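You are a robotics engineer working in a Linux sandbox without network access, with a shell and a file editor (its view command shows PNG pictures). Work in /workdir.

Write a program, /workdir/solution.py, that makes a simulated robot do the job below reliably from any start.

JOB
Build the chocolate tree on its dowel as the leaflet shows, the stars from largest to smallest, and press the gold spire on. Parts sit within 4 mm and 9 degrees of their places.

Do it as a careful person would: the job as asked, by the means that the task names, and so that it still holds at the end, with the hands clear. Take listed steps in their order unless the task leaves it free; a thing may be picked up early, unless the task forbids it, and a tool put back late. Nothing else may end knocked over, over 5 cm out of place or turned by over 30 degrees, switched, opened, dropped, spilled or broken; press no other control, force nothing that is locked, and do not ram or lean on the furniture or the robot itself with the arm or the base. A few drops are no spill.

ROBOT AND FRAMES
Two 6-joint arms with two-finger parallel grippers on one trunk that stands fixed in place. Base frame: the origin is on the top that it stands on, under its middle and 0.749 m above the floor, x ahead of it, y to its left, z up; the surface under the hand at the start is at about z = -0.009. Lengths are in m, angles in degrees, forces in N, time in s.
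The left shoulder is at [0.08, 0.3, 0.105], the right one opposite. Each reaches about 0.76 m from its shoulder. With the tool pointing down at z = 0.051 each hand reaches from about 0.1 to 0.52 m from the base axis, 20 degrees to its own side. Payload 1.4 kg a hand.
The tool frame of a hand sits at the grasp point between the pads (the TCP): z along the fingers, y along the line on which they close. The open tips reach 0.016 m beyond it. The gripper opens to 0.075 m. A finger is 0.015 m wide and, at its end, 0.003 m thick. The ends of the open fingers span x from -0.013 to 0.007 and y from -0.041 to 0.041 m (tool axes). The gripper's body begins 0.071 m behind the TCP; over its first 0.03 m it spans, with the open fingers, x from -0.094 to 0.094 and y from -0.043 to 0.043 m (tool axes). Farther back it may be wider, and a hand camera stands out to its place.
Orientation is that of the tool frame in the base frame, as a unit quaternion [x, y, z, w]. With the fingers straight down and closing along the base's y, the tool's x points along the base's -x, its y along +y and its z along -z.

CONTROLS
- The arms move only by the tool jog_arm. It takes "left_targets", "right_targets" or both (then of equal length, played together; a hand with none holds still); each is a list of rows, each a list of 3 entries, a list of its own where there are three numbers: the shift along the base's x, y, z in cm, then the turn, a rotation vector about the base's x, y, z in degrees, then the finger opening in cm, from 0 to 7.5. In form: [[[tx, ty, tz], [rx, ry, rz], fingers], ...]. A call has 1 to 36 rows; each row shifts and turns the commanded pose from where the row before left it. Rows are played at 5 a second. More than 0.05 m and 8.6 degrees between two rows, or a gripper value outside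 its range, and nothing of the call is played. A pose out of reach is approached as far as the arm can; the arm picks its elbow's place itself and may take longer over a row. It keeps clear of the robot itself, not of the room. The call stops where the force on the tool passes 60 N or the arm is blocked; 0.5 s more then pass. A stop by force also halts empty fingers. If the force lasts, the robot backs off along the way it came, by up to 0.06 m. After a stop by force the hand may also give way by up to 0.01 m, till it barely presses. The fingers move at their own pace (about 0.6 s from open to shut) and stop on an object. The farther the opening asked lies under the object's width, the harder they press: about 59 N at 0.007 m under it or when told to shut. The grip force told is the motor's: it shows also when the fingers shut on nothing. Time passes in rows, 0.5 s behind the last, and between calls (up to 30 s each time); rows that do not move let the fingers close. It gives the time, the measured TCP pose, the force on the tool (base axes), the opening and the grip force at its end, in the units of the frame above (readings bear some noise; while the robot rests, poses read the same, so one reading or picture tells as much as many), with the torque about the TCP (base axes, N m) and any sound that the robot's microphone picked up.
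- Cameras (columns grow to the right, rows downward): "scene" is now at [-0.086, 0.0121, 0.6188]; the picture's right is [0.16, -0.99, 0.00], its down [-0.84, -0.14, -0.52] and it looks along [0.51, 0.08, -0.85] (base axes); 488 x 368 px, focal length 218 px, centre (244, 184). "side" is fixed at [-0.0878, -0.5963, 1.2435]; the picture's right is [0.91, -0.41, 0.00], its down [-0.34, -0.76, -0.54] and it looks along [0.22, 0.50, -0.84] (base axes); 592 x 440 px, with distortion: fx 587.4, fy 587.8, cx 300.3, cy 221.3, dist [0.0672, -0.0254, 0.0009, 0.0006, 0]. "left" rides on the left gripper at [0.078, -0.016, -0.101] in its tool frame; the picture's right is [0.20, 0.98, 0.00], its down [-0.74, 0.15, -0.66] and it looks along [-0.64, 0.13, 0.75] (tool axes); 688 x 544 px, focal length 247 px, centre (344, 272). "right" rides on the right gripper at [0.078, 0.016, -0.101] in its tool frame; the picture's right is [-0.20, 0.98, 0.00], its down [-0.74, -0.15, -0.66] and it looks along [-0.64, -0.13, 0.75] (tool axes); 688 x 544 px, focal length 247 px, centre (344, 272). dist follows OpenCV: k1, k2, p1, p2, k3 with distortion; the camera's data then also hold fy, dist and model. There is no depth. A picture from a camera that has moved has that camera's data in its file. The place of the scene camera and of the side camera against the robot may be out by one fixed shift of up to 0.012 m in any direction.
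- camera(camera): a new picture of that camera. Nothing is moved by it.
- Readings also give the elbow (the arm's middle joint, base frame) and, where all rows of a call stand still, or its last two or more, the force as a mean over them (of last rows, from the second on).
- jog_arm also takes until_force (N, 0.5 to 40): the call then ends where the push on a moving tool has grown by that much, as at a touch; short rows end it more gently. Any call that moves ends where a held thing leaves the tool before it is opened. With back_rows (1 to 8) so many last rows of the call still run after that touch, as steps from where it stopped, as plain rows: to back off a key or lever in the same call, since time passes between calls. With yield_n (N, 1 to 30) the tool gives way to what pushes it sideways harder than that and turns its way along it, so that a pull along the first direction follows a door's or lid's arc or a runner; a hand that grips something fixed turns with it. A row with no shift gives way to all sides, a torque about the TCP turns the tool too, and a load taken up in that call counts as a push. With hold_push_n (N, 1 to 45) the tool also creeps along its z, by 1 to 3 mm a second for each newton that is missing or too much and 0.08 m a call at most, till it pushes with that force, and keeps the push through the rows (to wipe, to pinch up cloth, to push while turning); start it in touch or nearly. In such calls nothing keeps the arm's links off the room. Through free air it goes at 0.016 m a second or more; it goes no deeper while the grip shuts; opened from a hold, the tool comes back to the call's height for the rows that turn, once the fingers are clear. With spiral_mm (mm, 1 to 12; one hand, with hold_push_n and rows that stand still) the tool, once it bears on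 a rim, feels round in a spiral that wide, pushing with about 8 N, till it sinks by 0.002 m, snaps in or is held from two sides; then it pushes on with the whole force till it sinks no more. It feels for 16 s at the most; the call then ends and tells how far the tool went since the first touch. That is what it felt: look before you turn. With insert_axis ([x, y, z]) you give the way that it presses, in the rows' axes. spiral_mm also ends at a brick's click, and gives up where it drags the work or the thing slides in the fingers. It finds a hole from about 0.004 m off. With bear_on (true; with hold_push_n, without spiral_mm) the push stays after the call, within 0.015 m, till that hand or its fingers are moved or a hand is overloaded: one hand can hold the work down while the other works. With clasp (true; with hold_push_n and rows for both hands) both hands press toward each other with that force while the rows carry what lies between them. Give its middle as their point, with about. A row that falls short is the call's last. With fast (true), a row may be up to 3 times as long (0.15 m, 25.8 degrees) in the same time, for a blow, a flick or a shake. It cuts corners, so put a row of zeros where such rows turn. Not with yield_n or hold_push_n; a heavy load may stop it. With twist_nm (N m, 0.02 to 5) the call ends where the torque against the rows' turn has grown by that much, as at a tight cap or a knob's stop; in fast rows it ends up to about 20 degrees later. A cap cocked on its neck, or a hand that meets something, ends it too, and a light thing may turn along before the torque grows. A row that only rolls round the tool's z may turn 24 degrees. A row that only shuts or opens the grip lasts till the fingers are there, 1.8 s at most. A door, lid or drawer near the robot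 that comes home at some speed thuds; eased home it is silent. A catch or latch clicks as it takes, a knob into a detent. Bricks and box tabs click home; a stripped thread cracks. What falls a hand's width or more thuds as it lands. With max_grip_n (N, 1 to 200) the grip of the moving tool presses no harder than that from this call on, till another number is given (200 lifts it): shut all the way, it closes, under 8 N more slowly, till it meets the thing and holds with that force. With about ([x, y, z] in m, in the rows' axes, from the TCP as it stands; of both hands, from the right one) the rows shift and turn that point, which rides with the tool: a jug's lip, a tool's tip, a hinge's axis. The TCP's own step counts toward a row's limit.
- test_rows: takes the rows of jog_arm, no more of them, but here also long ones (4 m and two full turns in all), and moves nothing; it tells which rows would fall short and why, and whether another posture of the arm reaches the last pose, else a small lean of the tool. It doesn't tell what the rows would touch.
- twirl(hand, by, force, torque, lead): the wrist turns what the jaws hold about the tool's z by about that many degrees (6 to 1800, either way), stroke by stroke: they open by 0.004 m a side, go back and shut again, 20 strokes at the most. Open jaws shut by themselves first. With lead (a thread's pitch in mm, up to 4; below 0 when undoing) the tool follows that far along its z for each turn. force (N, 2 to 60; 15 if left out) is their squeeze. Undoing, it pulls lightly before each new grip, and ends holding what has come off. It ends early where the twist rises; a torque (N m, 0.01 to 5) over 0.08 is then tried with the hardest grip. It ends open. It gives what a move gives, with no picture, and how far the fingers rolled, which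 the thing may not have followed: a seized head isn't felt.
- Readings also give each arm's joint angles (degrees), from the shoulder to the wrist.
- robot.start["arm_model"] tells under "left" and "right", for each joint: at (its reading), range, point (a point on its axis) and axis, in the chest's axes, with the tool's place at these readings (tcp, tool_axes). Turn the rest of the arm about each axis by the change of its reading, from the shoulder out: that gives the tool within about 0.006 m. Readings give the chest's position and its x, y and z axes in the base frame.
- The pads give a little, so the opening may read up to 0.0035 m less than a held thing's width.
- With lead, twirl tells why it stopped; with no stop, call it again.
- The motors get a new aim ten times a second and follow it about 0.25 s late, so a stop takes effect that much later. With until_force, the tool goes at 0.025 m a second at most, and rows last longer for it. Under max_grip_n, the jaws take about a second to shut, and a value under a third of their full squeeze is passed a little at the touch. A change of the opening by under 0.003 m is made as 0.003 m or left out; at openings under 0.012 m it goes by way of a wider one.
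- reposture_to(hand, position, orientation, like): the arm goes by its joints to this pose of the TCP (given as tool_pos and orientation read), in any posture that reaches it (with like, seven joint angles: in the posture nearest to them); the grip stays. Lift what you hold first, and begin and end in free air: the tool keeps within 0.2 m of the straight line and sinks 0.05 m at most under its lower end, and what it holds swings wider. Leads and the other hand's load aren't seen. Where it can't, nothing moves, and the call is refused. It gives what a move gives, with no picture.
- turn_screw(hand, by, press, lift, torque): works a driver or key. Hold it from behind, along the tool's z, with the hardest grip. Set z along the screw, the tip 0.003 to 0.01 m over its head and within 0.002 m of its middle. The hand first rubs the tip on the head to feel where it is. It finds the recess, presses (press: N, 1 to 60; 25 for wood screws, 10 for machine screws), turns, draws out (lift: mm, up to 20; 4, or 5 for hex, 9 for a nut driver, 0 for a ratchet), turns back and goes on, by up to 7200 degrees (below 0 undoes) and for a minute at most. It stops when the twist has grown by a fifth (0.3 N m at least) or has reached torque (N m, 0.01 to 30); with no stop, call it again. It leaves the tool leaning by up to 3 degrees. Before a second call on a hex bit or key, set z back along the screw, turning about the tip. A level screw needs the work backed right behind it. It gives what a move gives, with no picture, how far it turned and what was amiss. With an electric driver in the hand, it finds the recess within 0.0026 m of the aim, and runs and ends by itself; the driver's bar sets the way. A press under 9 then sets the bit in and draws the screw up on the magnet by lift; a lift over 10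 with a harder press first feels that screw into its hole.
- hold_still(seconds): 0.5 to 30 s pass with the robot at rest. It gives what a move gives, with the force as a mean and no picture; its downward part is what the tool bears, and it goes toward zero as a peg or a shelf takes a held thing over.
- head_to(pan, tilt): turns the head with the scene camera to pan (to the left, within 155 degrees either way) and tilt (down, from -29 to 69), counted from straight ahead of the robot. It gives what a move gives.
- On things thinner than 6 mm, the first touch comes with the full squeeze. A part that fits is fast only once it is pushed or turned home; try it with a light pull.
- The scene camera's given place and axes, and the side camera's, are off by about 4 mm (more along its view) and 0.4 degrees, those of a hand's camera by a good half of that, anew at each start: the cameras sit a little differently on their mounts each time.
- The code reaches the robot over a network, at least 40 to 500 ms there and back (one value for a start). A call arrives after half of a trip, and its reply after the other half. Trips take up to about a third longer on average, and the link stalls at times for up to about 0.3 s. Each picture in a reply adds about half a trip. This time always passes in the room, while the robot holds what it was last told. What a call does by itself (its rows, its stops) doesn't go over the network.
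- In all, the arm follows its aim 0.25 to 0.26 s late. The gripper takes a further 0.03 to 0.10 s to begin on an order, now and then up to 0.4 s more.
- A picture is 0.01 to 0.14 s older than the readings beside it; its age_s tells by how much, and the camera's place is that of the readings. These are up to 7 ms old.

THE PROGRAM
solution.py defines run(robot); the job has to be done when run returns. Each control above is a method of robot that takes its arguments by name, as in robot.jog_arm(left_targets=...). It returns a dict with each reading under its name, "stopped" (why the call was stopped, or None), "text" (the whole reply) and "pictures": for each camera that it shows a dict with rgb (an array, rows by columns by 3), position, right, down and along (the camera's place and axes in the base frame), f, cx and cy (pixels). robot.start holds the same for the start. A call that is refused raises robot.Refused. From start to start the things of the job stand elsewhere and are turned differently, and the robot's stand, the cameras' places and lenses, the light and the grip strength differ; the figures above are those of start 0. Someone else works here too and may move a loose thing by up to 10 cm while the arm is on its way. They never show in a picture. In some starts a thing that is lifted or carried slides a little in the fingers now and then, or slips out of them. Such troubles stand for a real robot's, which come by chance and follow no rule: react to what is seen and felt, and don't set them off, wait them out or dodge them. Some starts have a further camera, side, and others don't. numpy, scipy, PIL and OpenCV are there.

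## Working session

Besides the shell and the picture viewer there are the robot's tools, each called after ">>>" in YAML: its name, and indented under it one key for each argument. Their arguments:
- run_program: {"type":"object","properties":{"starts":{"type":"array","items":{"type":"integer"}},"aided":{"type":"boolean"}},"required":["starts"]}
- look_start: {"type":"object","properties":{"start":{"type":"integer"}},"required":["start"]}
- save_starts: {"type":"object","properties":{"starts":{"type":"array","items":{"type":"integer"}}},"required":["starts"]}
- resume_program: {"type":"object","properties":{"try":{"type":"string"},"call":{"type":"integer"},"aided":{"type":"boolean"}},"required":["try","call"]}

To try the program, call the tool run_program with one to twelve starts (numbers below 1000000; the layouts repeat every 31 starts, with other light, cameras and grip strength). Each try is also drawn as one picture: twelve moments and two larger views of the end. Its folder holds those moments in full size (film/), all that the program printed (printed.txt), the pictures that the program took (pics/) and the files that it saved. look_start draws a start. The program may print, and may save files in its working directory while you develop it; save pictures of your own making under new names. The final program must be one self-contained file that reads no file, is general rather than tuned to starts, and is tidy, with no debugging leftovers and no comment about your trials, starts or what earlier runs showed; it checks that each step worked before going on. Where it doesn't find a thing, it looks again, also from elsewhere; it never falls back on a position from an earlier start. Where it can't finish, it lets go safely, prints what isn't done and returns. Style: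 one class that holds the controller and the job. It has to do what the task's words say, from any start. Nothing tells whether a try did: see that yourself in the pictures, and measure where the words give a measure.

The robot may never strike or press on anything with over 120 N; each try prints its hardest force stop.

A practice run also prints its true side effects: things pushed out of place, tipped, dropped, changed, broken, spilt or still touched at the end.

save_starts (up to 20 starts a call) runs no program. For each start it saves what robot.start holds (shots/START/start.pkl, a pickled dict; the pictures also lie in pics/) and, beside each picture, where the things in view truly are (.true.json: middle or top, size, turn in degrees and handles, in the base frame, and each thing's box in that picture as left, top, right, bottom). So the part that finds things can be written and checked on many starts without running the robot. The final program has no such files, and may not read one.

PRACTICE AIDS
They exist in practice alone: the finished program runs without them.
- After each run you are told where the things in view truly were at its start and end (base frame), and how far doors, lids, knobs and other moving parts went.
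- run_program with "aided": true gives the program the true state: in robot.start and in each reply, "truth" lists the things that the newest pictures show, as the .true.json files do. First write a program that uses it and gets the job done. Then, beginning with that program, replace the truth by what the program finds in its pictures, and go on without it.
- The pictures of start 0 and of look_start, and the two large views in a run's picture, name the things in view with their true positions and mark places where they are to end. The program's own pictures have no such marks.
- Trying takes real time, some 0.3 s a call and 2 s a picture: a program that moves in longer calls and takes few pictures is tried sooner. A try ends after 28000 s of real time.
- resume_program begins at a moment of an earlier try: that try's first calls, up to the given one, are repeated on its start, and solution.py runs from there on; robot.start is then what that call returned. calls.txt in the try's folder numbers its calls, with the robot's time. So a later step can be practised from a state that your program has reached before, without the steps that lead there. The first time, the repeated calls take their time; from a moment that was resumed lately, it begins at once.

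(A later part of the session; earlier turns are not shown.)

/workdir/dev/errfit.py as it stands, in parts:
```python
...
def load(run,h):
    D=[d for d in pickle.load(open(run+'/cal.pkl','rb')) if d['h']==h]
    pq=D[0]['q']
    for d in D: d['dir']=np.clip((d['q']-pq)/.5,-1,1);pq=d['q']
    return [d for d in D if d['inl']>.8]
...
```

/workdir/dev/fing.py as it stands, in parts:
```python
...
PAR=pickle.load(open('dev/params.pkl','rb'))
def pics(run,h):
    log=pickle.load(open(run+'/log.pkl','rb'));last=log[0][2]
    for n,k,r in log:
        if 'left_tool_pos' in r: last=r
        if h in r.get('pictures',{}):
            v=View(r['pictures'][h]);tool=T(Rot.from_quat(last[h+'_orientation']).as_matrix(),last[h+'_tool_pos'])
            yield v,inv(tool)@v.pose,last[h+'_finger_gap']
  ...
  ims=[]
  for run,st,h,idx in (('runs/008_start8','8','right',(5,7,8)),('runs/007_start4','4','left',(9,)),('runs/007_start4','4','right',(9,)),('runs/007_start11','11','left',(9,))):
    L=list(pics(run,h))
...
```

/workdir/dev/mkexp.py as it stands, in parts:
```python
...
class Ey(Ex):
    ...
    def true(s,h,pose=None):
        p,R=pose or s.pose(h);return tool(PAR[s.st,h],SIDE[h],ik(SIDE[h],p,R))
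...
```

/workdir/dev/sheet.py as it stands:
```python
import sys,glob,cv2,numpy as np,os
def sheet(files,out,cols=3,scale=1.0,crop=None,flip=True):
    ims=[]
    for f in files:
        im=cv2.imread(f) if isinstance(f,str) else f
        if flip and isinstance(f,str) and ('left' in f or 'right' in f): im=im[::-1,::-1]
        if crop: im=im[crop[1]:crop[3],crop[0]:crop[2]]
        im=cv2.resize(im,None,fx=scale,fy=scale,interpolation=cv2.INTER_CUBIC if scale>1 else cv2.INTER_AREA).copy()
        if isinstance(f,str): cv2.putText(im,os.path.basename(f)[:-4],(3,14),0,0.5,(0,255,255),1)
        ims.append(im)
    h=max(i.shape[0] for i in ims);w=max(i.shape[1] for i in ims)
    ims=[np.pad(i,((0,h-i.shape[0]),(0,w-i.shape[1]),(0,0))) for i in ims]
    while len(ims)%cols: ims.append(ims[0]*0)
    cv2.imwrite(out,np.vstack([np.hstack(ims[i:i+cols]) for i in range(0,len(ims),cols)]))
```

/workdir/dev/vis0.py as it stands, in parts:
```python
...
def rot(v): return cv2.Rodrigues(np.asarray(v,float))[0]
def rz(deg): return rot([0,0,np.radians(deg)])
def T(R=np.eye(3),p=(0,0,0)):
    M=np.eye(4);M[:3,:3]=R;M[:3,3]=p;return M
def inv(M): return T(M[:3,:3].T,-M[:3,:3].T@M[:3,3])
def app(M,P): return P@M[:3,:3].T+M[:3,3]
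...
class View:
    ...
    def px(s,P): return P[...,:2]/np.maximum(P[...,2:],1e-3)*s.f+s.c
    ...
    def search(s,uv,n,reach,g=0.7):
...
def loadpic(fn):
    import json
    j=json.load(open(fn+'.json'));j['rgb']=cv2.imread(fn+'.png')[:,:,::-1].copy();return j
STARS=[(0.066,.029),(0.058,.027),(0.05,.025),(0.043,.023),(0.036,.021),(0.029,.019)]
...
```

View /workdir/v/a.png

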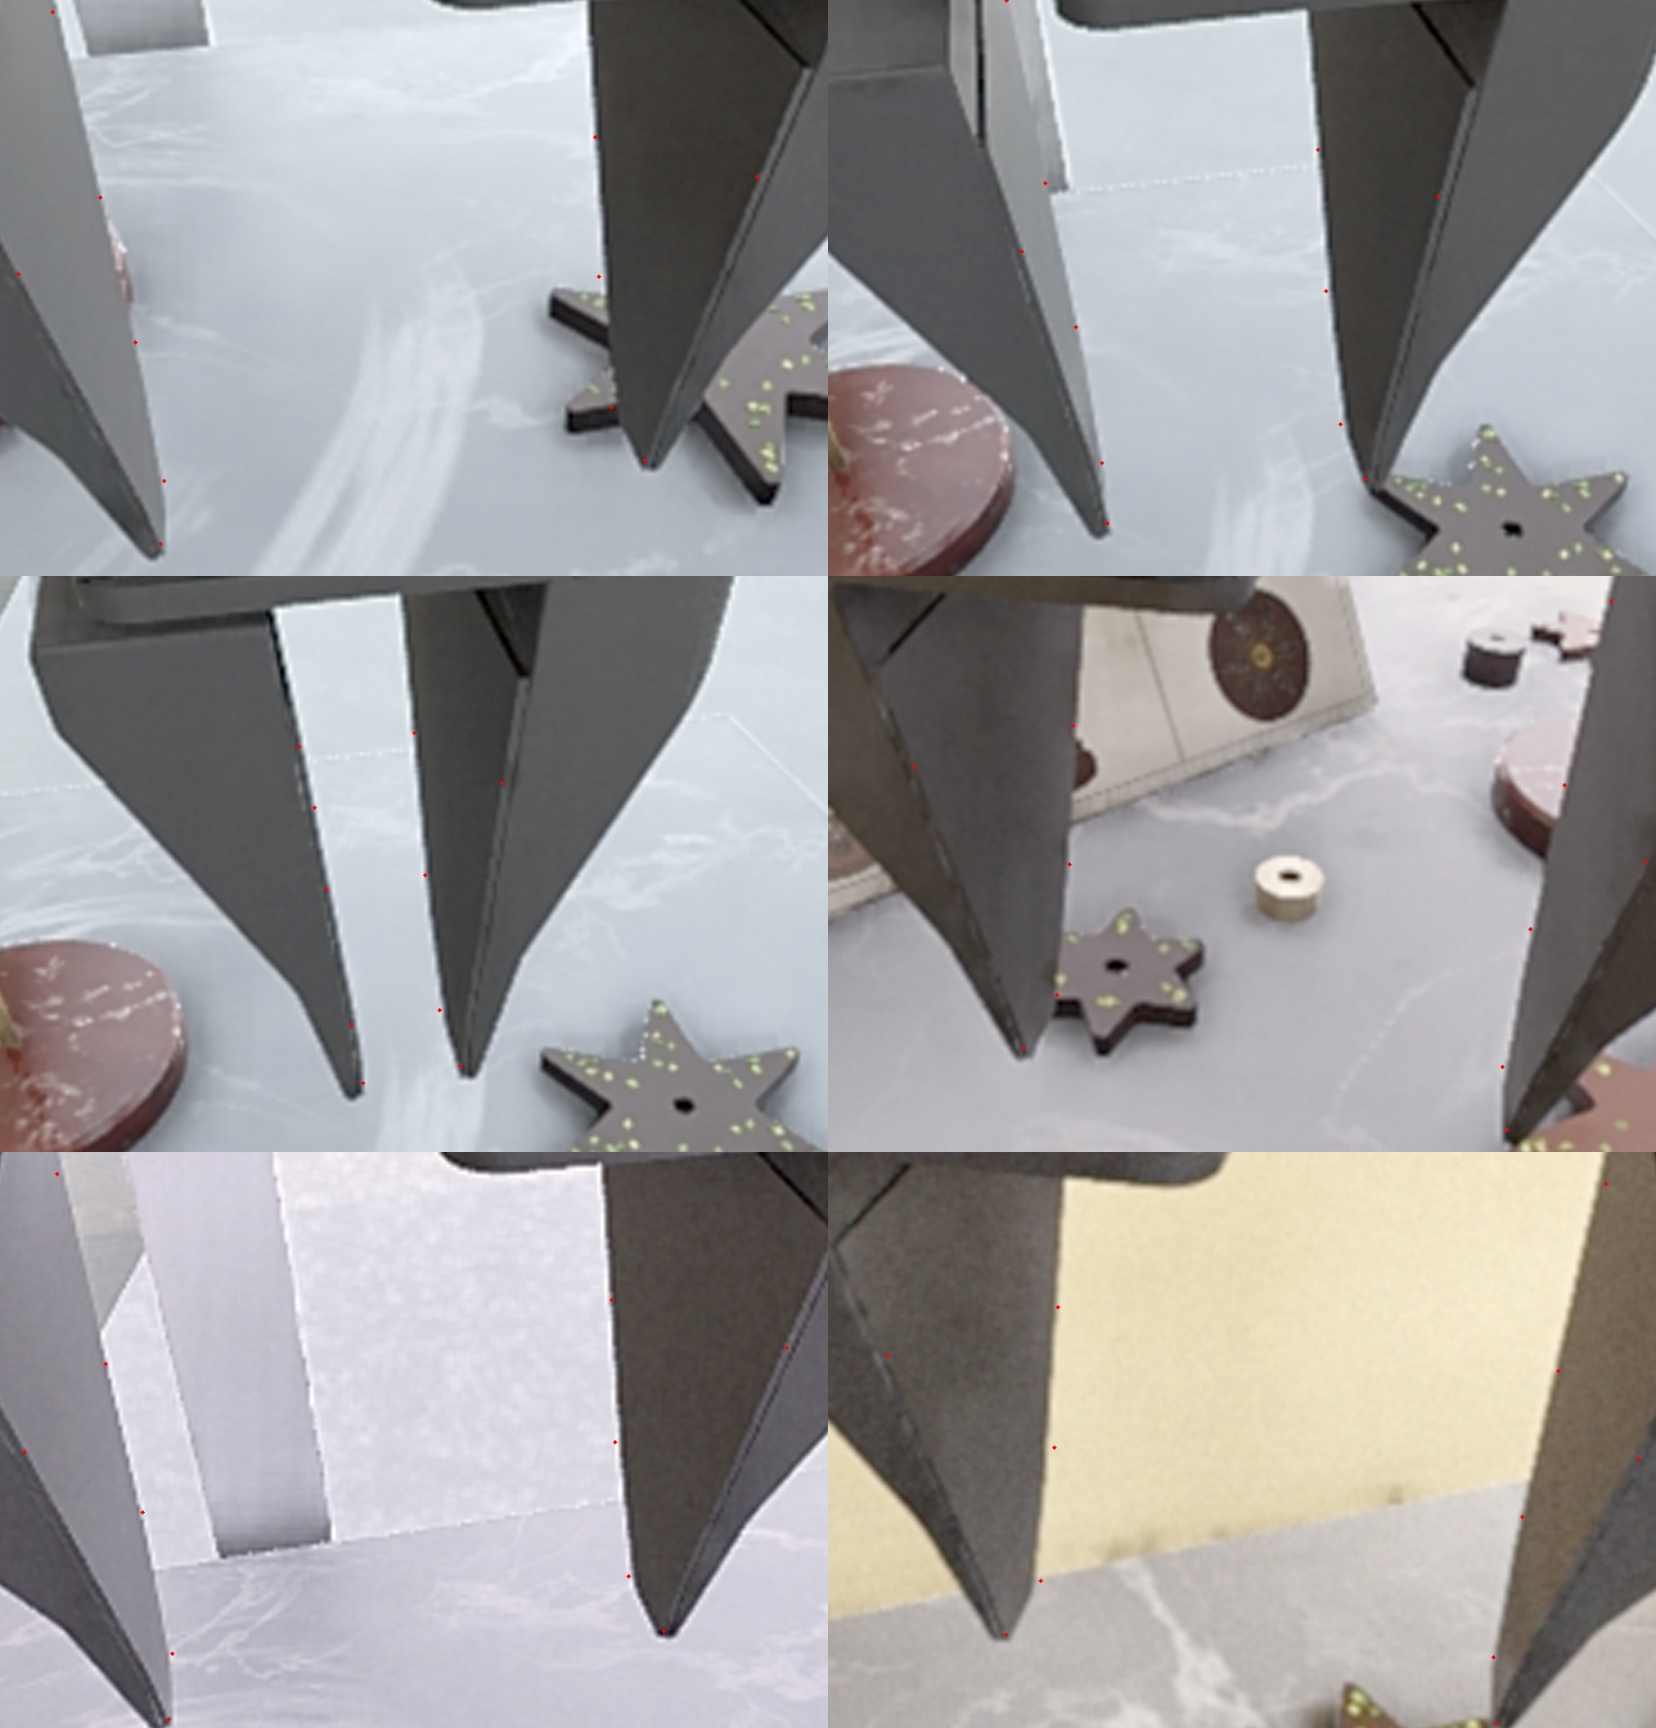

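```bash
cd /workdir; cat > dev/fing2.py <<'EOF'
import sys;sys.path.insert(0,'dev')
from fing import *
from scipy.optimize import least_squares
np.set_printoptions(precision=1,suppress=True,linewidth=200)
# polyline (x, y outward from the pad, z) mm: outer front edge down to the tip, then inner rear edge up
V0=np.array([[6.5,21,-40],[6.5,6,-7],[6.5,1.7,12],[6.5,0.3,12],[-7,0.3,14],[-23,1,-1.5],[-50,3,-42]],float)
keys=list(PAR);data=[]
for run,st,h,idx in [('runs/007_start'+st,st,h,(5,9,14,20)) for st,h in keys]+[('runs/008_start8','8','right',(5,6,7,8))]:
    L=list(pics(run,h))
    for i in idx: data.append((*L[i],keys.index((st,h))))
def pts(V,gap):
    P=[];D=[]
    for s in(1,-1):
        Q=V*1e-3*[1,s,1]+[0,s*gap/2,0]
        for a,b,n in zip(Q,Q[1:],(8,8,2,4,5,8)):
            t=(np.arange(n)+.5)/n;P.append(a+(b-a)*t[:,None]);D.append(np.tile(b-a,(n,1)))
    return np.vstack(P),np.vstack(D)
def cam(m,k,d): p=PAR[keys[k]];return inv(m@T(rot(p['crot']),p['cpos']+d*1e-3))
x=np.r_[V0.ravel(),np.zeros(18)]
for reach in(5,4,3,2,2):
    V=x[:21].reshape(-1,3);M=[]
    for v,m,gap,k in data:
        C=cam(m,k,x[21:].reshape(-1,3)[k]);P,D=pts(V,gap);uv=v.px(app(C,P));t=v.px(app(C,P+D*.01))-uv;t/=np.linalg.norm(t,axis=1)[:,None];n=t[:,::-1]*[1,-1]
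        d,g=v.search(uv,n,reach);M.append((uv+n*d[:,None],n,np.minimum(g/15,1)))
    def f(x):
        V=x[:21].reshape(-1,3);o=[(x[:21]-V0.ravel())/3*.3,x[21:]/1.*1.5]
        for (v,m,gap,k),(u,n,w) in zip(data,M): o.append(((v.px(app(cam(m,k,x[21:].reshape(-1,3)[k]),pts(V,gap)[0]))-u)*n).sum(1)*w)
        return np.concatenate(o)
    s=least_squares(f,x,loss='soft_l1',f_scale=.4,max_nfev=8);x=s.x;print(np.median(abs(s.fun[39:])).round(2))
print(x[:21].reshape(-1,3));print(x[21:].reshape(-1,3));print(np.median(s.fun[39:].reshape(len(data),-1),0))
EOF
python3 dev/fing2.py; grep foot dev/lay.txt | awk '{print $4,$5}' | tr '\n' ' '; python3 -c "
import sys;sys.path.insert(0,'dev')
from sheet import *
sheet([f'shots/{i}/pics/000_scene.png' for i in (1,2,3,5,7,9,12,14,17,20,23,28)],'v/a.png',4,.9)"
```

```text
0.32
0.23
0.22
0.22
0.22
[[  6.3  19.3 -40.7]
 [  6.2   7.6 -12.5]
 [  6.3   2.7  14.8]
 [  5.8   0.1  14.2]
 [ -4.4   0.   14.4]
 [-17.3   0.1   0.3]
 [-53.3   2.6 -39.2]]
[[-0.2  1.7 -1.2]
 [ 0.2  0.2  0.1]
 [ 0.2  0.7 -0.8]
 [-0.1 -0.4  0. ]
 [-0.3 -0.3  0.1]
 [-0.8 -1.3  0.5]]
[ 0.  -0.  -0.  -0.  -0.1 -0.  -0.1 -0.   0.  -0.   0.   0.   0.   0.   0.  -0.   0.1  0.1  0.   0.1  0.1  0.   0.   0.1  0.   0.   0.  -0.   0.  -0.  -0.  -0.1 -0.  -0.1 -0.   0.   0.   0.   0.
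  0.  -0.  -0.  -0.1 -0.  -0.   0.   0.   0.  -0.  -0.   0.1  0.1  0.2  0.   0.   0.   0.1  0.1  0.  -0.   0.   0.  -0.  -0.1  0.   0.   0.  -0.  -0.1 -0. ]
[0.32, 0.118, [0.288, -0.028, [0.343, 0.17, [0.339, -0.125, [0.315, -0.068, [0.289, -0.058, [0.363, -0.026, [0.41, 0.102, [0.493, -0.149, [0.299, 0.092, [0.331, -0.218, [0.196, -0.053, [0.179, 0.026, [0.241, -0.069, [0.351, 0.029, [0.15, 0.038, [0.346, 0.091, [0.371, -0.056, [0.351, 0.098, [0.368, -0.041, [0.285, -0.012, [0.169, 0.067, [0.382, 0.022, [0.361, -0.008, [0.32, 0.053, [0.331, -0.082, [0.194, -0.079, [0.292, -0.026, [0.286, 0.342, [0.377, 0.009, [0.369, -0.043, 
```

View /workdir/v/a.png

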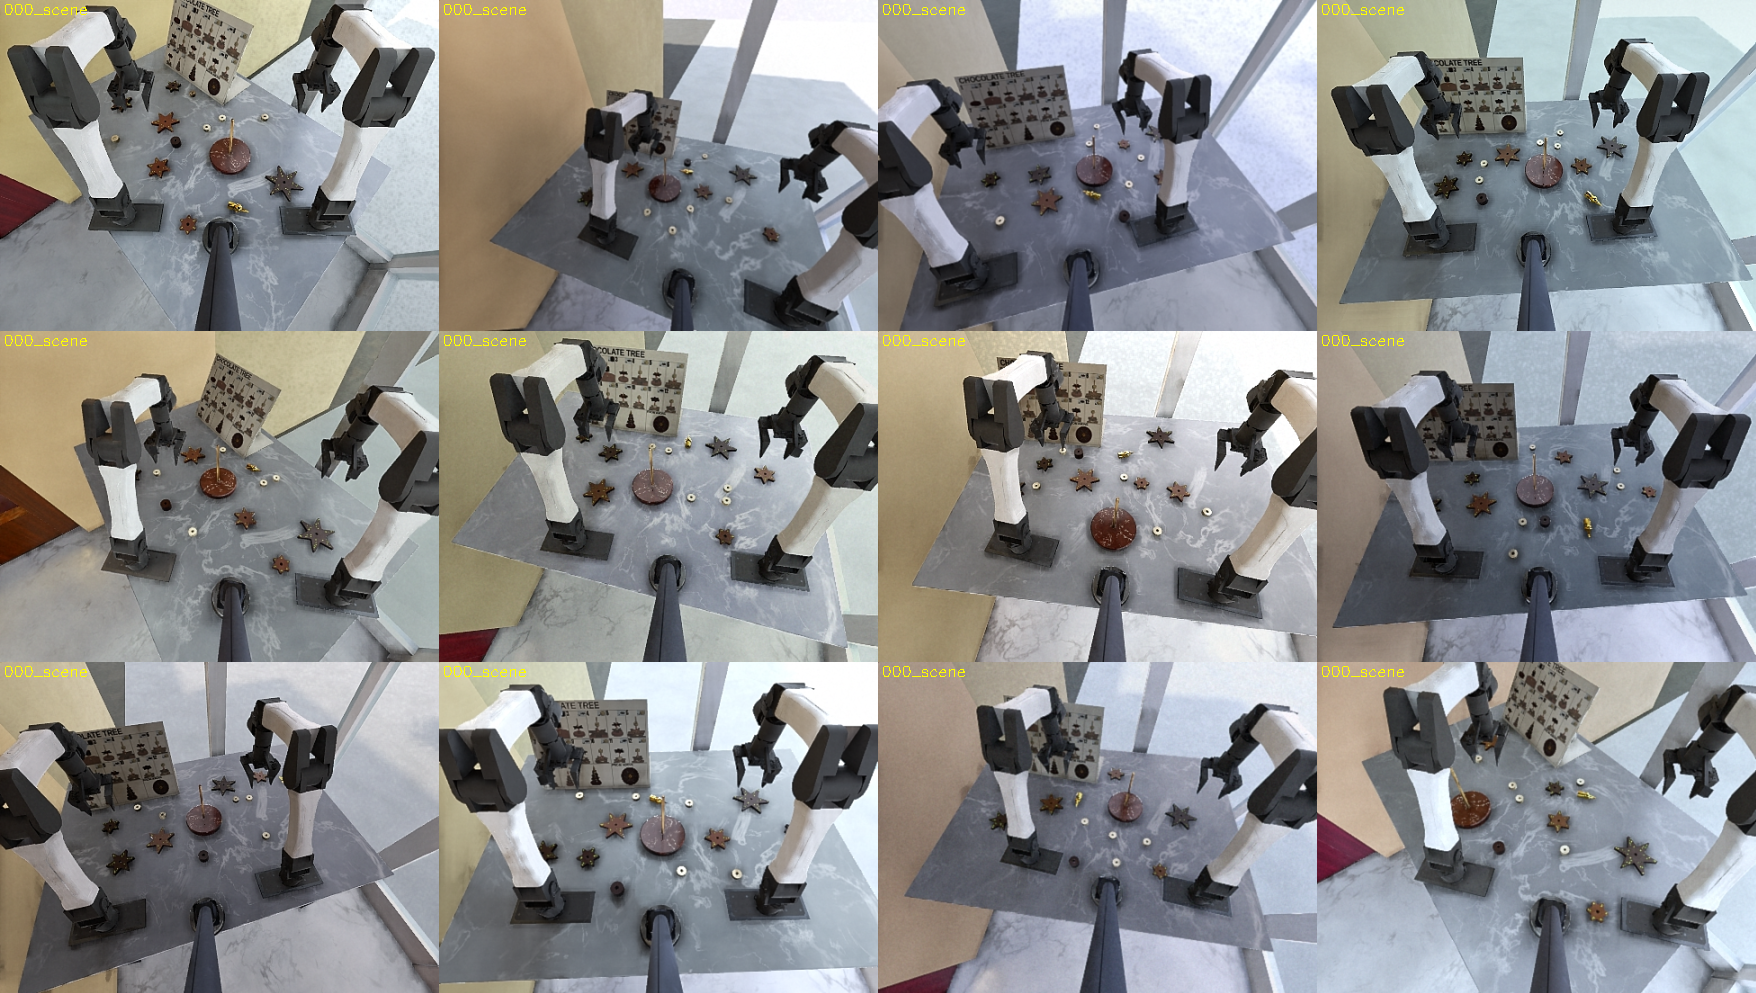

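```bash
cd /workdir; cat > dev/tint.py <<'EOF'
import sys;sys.path.insert(0,'dev')
from vis0 import *
from sheet import sheet
import json,glob
np.set_printoptions(precision=2,suppress=True,linewidth=200)
S={};ims=[]
for st in range(31):
    v=View(loadpic(f'shots/{st}/pics/000_scene'));tr=json.load(open(f'shots/{st}/pics/000_scene.true.json'))['things'];C=inv(v.pose)
    L=np.log(v.im+8);g=np.stack(np.meshgrid(np.arange(.1,.55,.01),np.arange(-.25,.25,.01),[0]),-1).reshape(-1,3)
    def at(P):
        u=v.px(app(C,P)).astype('f4');return cv2.remap(L,u[None,:,0],u[None,:,1],1)[0]
    tb=np.median(at(g),0)
    for t in tr:
        n=t['name'];c=np.array(t['centre']);a=np.arange(12)/12*6.28;ring=np.c_[np.cos(a),np.sin(a),0*a]
        if 'leaf' in n:
            if st in (1,5,7,17,28,14):
                M=T(rz(t['yaw']),(*c[:2],t['foot_top_z'][0]));u,w=np.meshgrid(np.arange(-.25,.25,.001),np.arange(.32,-.04,-.001));le=np.radians(18)
                U=v.px(app(C@M,np.stack([u,-.0965+w*np.sin(le),w*np.cos(le)],-1))).astype('f4');im=cv2.remap(v.rgb[:,:,::-1].copy(),U[...,0],U[...,1],2);cv2.rectangle(im,(40,40),(460,320),(0,0,255),1);ims.append(im)
            continue
        if abs(c[1])>.22: continue
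        k=n.split()[-1];r={'ring':.009,'trunk':.011,'star':.014,'foot':.045,'spire':.005}[k];c[2]=t['foot_top_z'][1] if k not in('foot','spire') else .015
        d=np.median(at(c+ring*r),0)-tb
        if k=='star': k+=str(int(np.argmin([abs(s[0]*2-t['size'][0]) for s in STARS]))%2)
        S.setdefault(k,[]).append([d.mean(),d[0]-d[1],d[1]-d[2]])
    d=at(g)-tb;S.setdefault('table',[]).extend(np.c_[d.mean(1),d[:,0]-d[:,1],d[:,1]-d[:,2]][::20])
for k,x in S.items(): print(k,len(x),*[n+' '+str(np.percentile(np.array(x)[:,i],[2,10,50,90,98])) for i,n in enumerate(('light','r-g','g-b'))])
sheet(ims,'v/a.png',3)
EOF
python3 dev/tint.py
```

```text
foot 30 light [-1.06 -0.95 -0.33 -0.11 -0.03] r-g [0.14 0.16 0.21 0.5  0.61] g-b [0.   0.01 0.07 0.19 0.36]
trunk 25 light [-1.25 -1.15 -0.84 -0.42 -0.28] r-g [0.04 0.05 0.14 0.23 0.34] g-b [-0.01 -0.01  0.04  0.12  0.15]
star0 21 light [-1.38 -1.27 -0.61 -0.49 -0.34] r-g [0.07 0.08 0.13 0.28 0.31] g-b [0.02 0.02 0.07 0.21 0.31]
ring 95 light [-0.25 -0.05  0.21  0.41  0.52] r-g [-0.    0.01  0.05  0.1   0.15] g-b [0.02 0.03 0.11 0.18 0.22]
star1 56 light [-0.87 -0.8  -0.52 -0.33 -0.18] r-g [0.18 0.22 0.33 0.43 0.46] g-b [0.1  0.13 0.2  0.3  0.37]
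spire 23 light [-1.21 -0.69 -0.08  0.14  0.22] r-g [0.01 0.06 0.14 0.33 0.35] g-b [0.04 0.12 0.42 1.12 1.38]
table 3565 light [-1.19 -0.47 -0.    0.21  0.31] r-g [-0.03 -0.02 -0.    0.17  0.43] g-b [-0.03 -0.01  0.    0.1   0.3 ]
```

View /workdir/v/a.png

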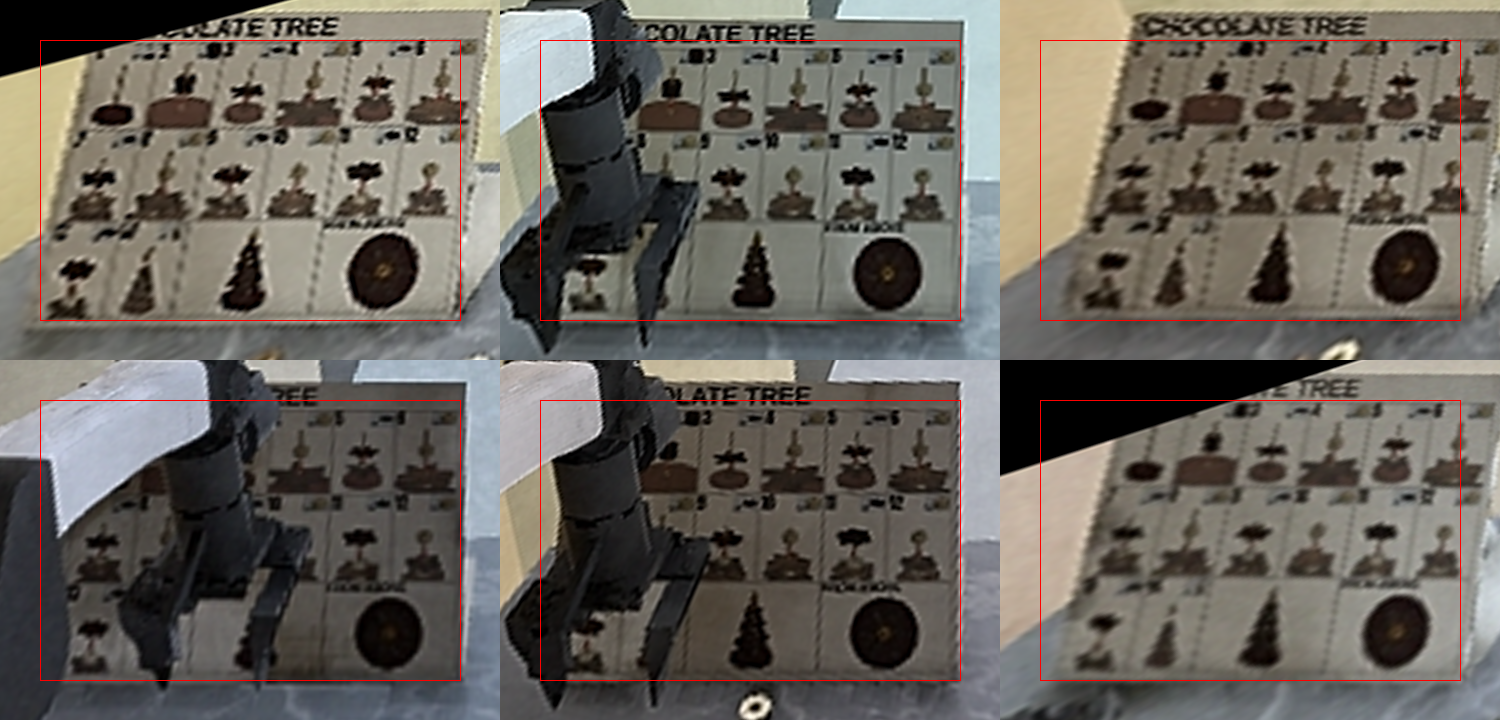

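```bash
cd /workdir; ls; ls dev runs v | head -150; cat dev/base.py
```

```text
dev
pics
runs
shots
solution.py
start0
v
dev:
band.py
base.py
calib.py
dry.py
e1.py
e2.py
e3.py
e4.py
e5.py
e6.py
errfit.py
errfit2.py
fing.py
fing2.py
ik.py
kin.py
lay.py
lay.txt
mkexp.py
params.pkl
rect.py
shape.py
sheet.py
stiff.py
tint.py
tri.py
vis0.py

runs:
003_start4
004_start8
005_start8
006_start8
007_start11
007_start25
007_start4
007_start8
008_start8
009_start8
010_start8
011_start8
012_start8
013_start8

v:
a.png
b.png
scenes.png
import numpy as np, pickle, cv2
from scipy.spatial.transform import Rotation as Rot
np.set_printoptions(precision=4,suppress=True,linewidth=200)
SIDE={'left':1,'right':-1}
LO=np.array([-148,-88,2,-88,2,-118.]);HI=np.array([173,118,175,88,178,118.])
def ik(side,p,R):
    """side +1 left, -1 right -> joints (deg) or None"""
    W=p-R@np.array([0.044,0,0.1663])
    dx,dy=W[0]-0.06,W[1]-0.3*side
    th=np.arctan2(dy,dx);u=np.array([np.cos(th),np.sin(th),0]);n=np.array([-u[1],u[0],0])
    z=R[:,2];P=np.arctan2(z@u,z[2])%(2*np.pi)
    r=np.hypot(dx,dy)-0.02-0.0741*np.sin(P);h=W[2]-0.105-0.0741*np.cos(P)
    L1,L2=0.264,0.25224
    c=(r*r+h*h-L1*L1-L2*L2)/(2*L1*L2)
    if abs(c)>1: return None
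    e=np.arccos(c);j2=np.arctan2(r,h)-np.arctan2(L2*np.sin(e),L1+L2*c)
    j4=e+np.radians(13.76);j5=P-j2-j4
    lat=np.arcsin(np.clip(z@n,-1,1))
    x0=np.cos(P)*u-np.sin(P)*np.array([0,0,1.]); y0=np.cross(z,x0)
    roll=np.arctan2(R[:,0]@y0,R[:,0]@x0)
    return np.degrees([-side*th,j2,j4,j5,np.pi/2+side*lat,-side*roll])
def att(az,a):
    """az: heading (deg) from the camera towards the tips; a: tilt, + camera low"""
    az,a=np.radians([az,a]);f=np.array([np.cos(az),np.sin(az),0]);k=np.array([0,0,1.])
    z=np.sin(a)*f-np.cos(a)*k;x=-np.cos(a)*f-np.sin(a)*k
    return np.c_[x,np.cross(z,x),z]
def margin(q): return -99 if q is None else min((q-LO).min(),(HI-q).min())
def fk(side,q):
    th=-side*np.radians(q[0]);j2,j4,j5=np.radians(q[1:4]);lat=side*np.radians(q[4]-90);roll=-side*np.radians(q[5])
    u=np.array([np.cos(th),np.sin(th),0]);n=np.array([-u[1],u[0],0]);k=np.array([0,0,1.])
    D=lambda t:np.sin(t)*u+np.cos(t)*k
    P=j2+j4+j5
    W=np.array([0.06,0.3*side,0.105])+0.02*u+0.264*D(j2)+0.25224*D(j2+j4-np.radians(13.76))+0.0741*D(P)
    z=np.cos(lat)*D(P)+np.sin(lat)*n;x0=D(P+np.pi/2);x=np.cos(roll)*x0+np.sin(roll)*np.cross(z,x0)
    R=np.c_[x,np.cross(z,x),z]
    return W+R@np.array([0.044,0,0.1663]),R
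class Ex:
    def __init__(s,robot):
        s.r=robot;s.log=[('start',{},robot.start)];s.last=robot.start
        s.cmd={h:s.pose(h) for h in SIDE};s.gap={h:min(7.5,robot.start[h+'_finger_gap']*100) for h in SIDE}
    def pose(s,h):
        return np.array(s.last[h+'_tool_pos']),Rot.from_quat(s.last[h+'_orientation']).as_matrix()
    def call(s,name,**k):
        r=getattr(s.r,name)(**k);s.log.append((name,k,r))
        if 'left_tool_pos' in r: s.last=r
        return r
    def save(s): pickle.dump(s.log,open('log.pkl','wb'))
    def rows(s,h,poses,gap=None,**k):
        if gap is not None: s.gap[h]=gap
        rows=[];p0,R0=s.cmd[h]
        for p,R in poses:
            rows.append([list((p-p0)*100),list(np.degrees(Rot.from_matrix(R@R0.T).as_rotvec())),s.gap[h]]);p0,R0=p,R
        s.cmd[h]=(p0,R0)
        for i in range(0,len(rows),36):
            r=s.call('jog_arm',**{h+'_targets':rows[i:i+36]},**k)
            if r['stopped'] or 'out of reach' in r['text']: print('STOPPED',r['stopped'],r['text'][-200:]);s.cmd[h]=s.pose(h);break
        return r
    def line(s,h,p,R,gap=None,step=0.03,rest=1,**k):
        p0,R0=s.cmd[h];p=np.array(p,float);rv=Rot.from_matrix(R@R0.T).as_rotvec()
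        n=int(max(1,np.ceil(np.linalg.norm(p-p0)/step),np.ceil(np.degrees(np.linalg.norm(rv))/7)))
        ps=[(p0+(p-p0)*t,Rot.from_rotvec(rv*t).as_matrix()@R0) for t in np.arange(1,n+1)/n]
        return s.rows(h,ps+[ps[-1]]*rest,gap,**k)
    def joint(s,h,p,R,gap=None,**k):
        q0=ik(SIDE[h],*s.cmd[h]);q1=ik(SIDE[h],np.array(p,float),R)
        assert margin(q1)>0,(p,q1)
        n=int(max(2,np.ceil(np.abs(q1-q0).sum()/6)))
        ps=[fk(SIDE[h],q0+(q1-q0)*t) for t in np.arange(1,n+1)/n]
        return s.rows(h,ps+[ps[-1]],gap,**k)
    def err(s,h,tag=''):
        p,R=s.pose(h);c,C=s.cmd[h]
        print(tag,h,'t %.1f'%s.last['clock'],'p',p,'dp mm',np.round((p-c)*1e3,1),'dR',np.round(np.degrees(Rot.from_matrix(R@C.T).as_rotvec()),1),'F',s.last[h+'_contact_force'],'gap',s.last[h+'_finger_gap'],s.last[h+'_gripper_force'])
```

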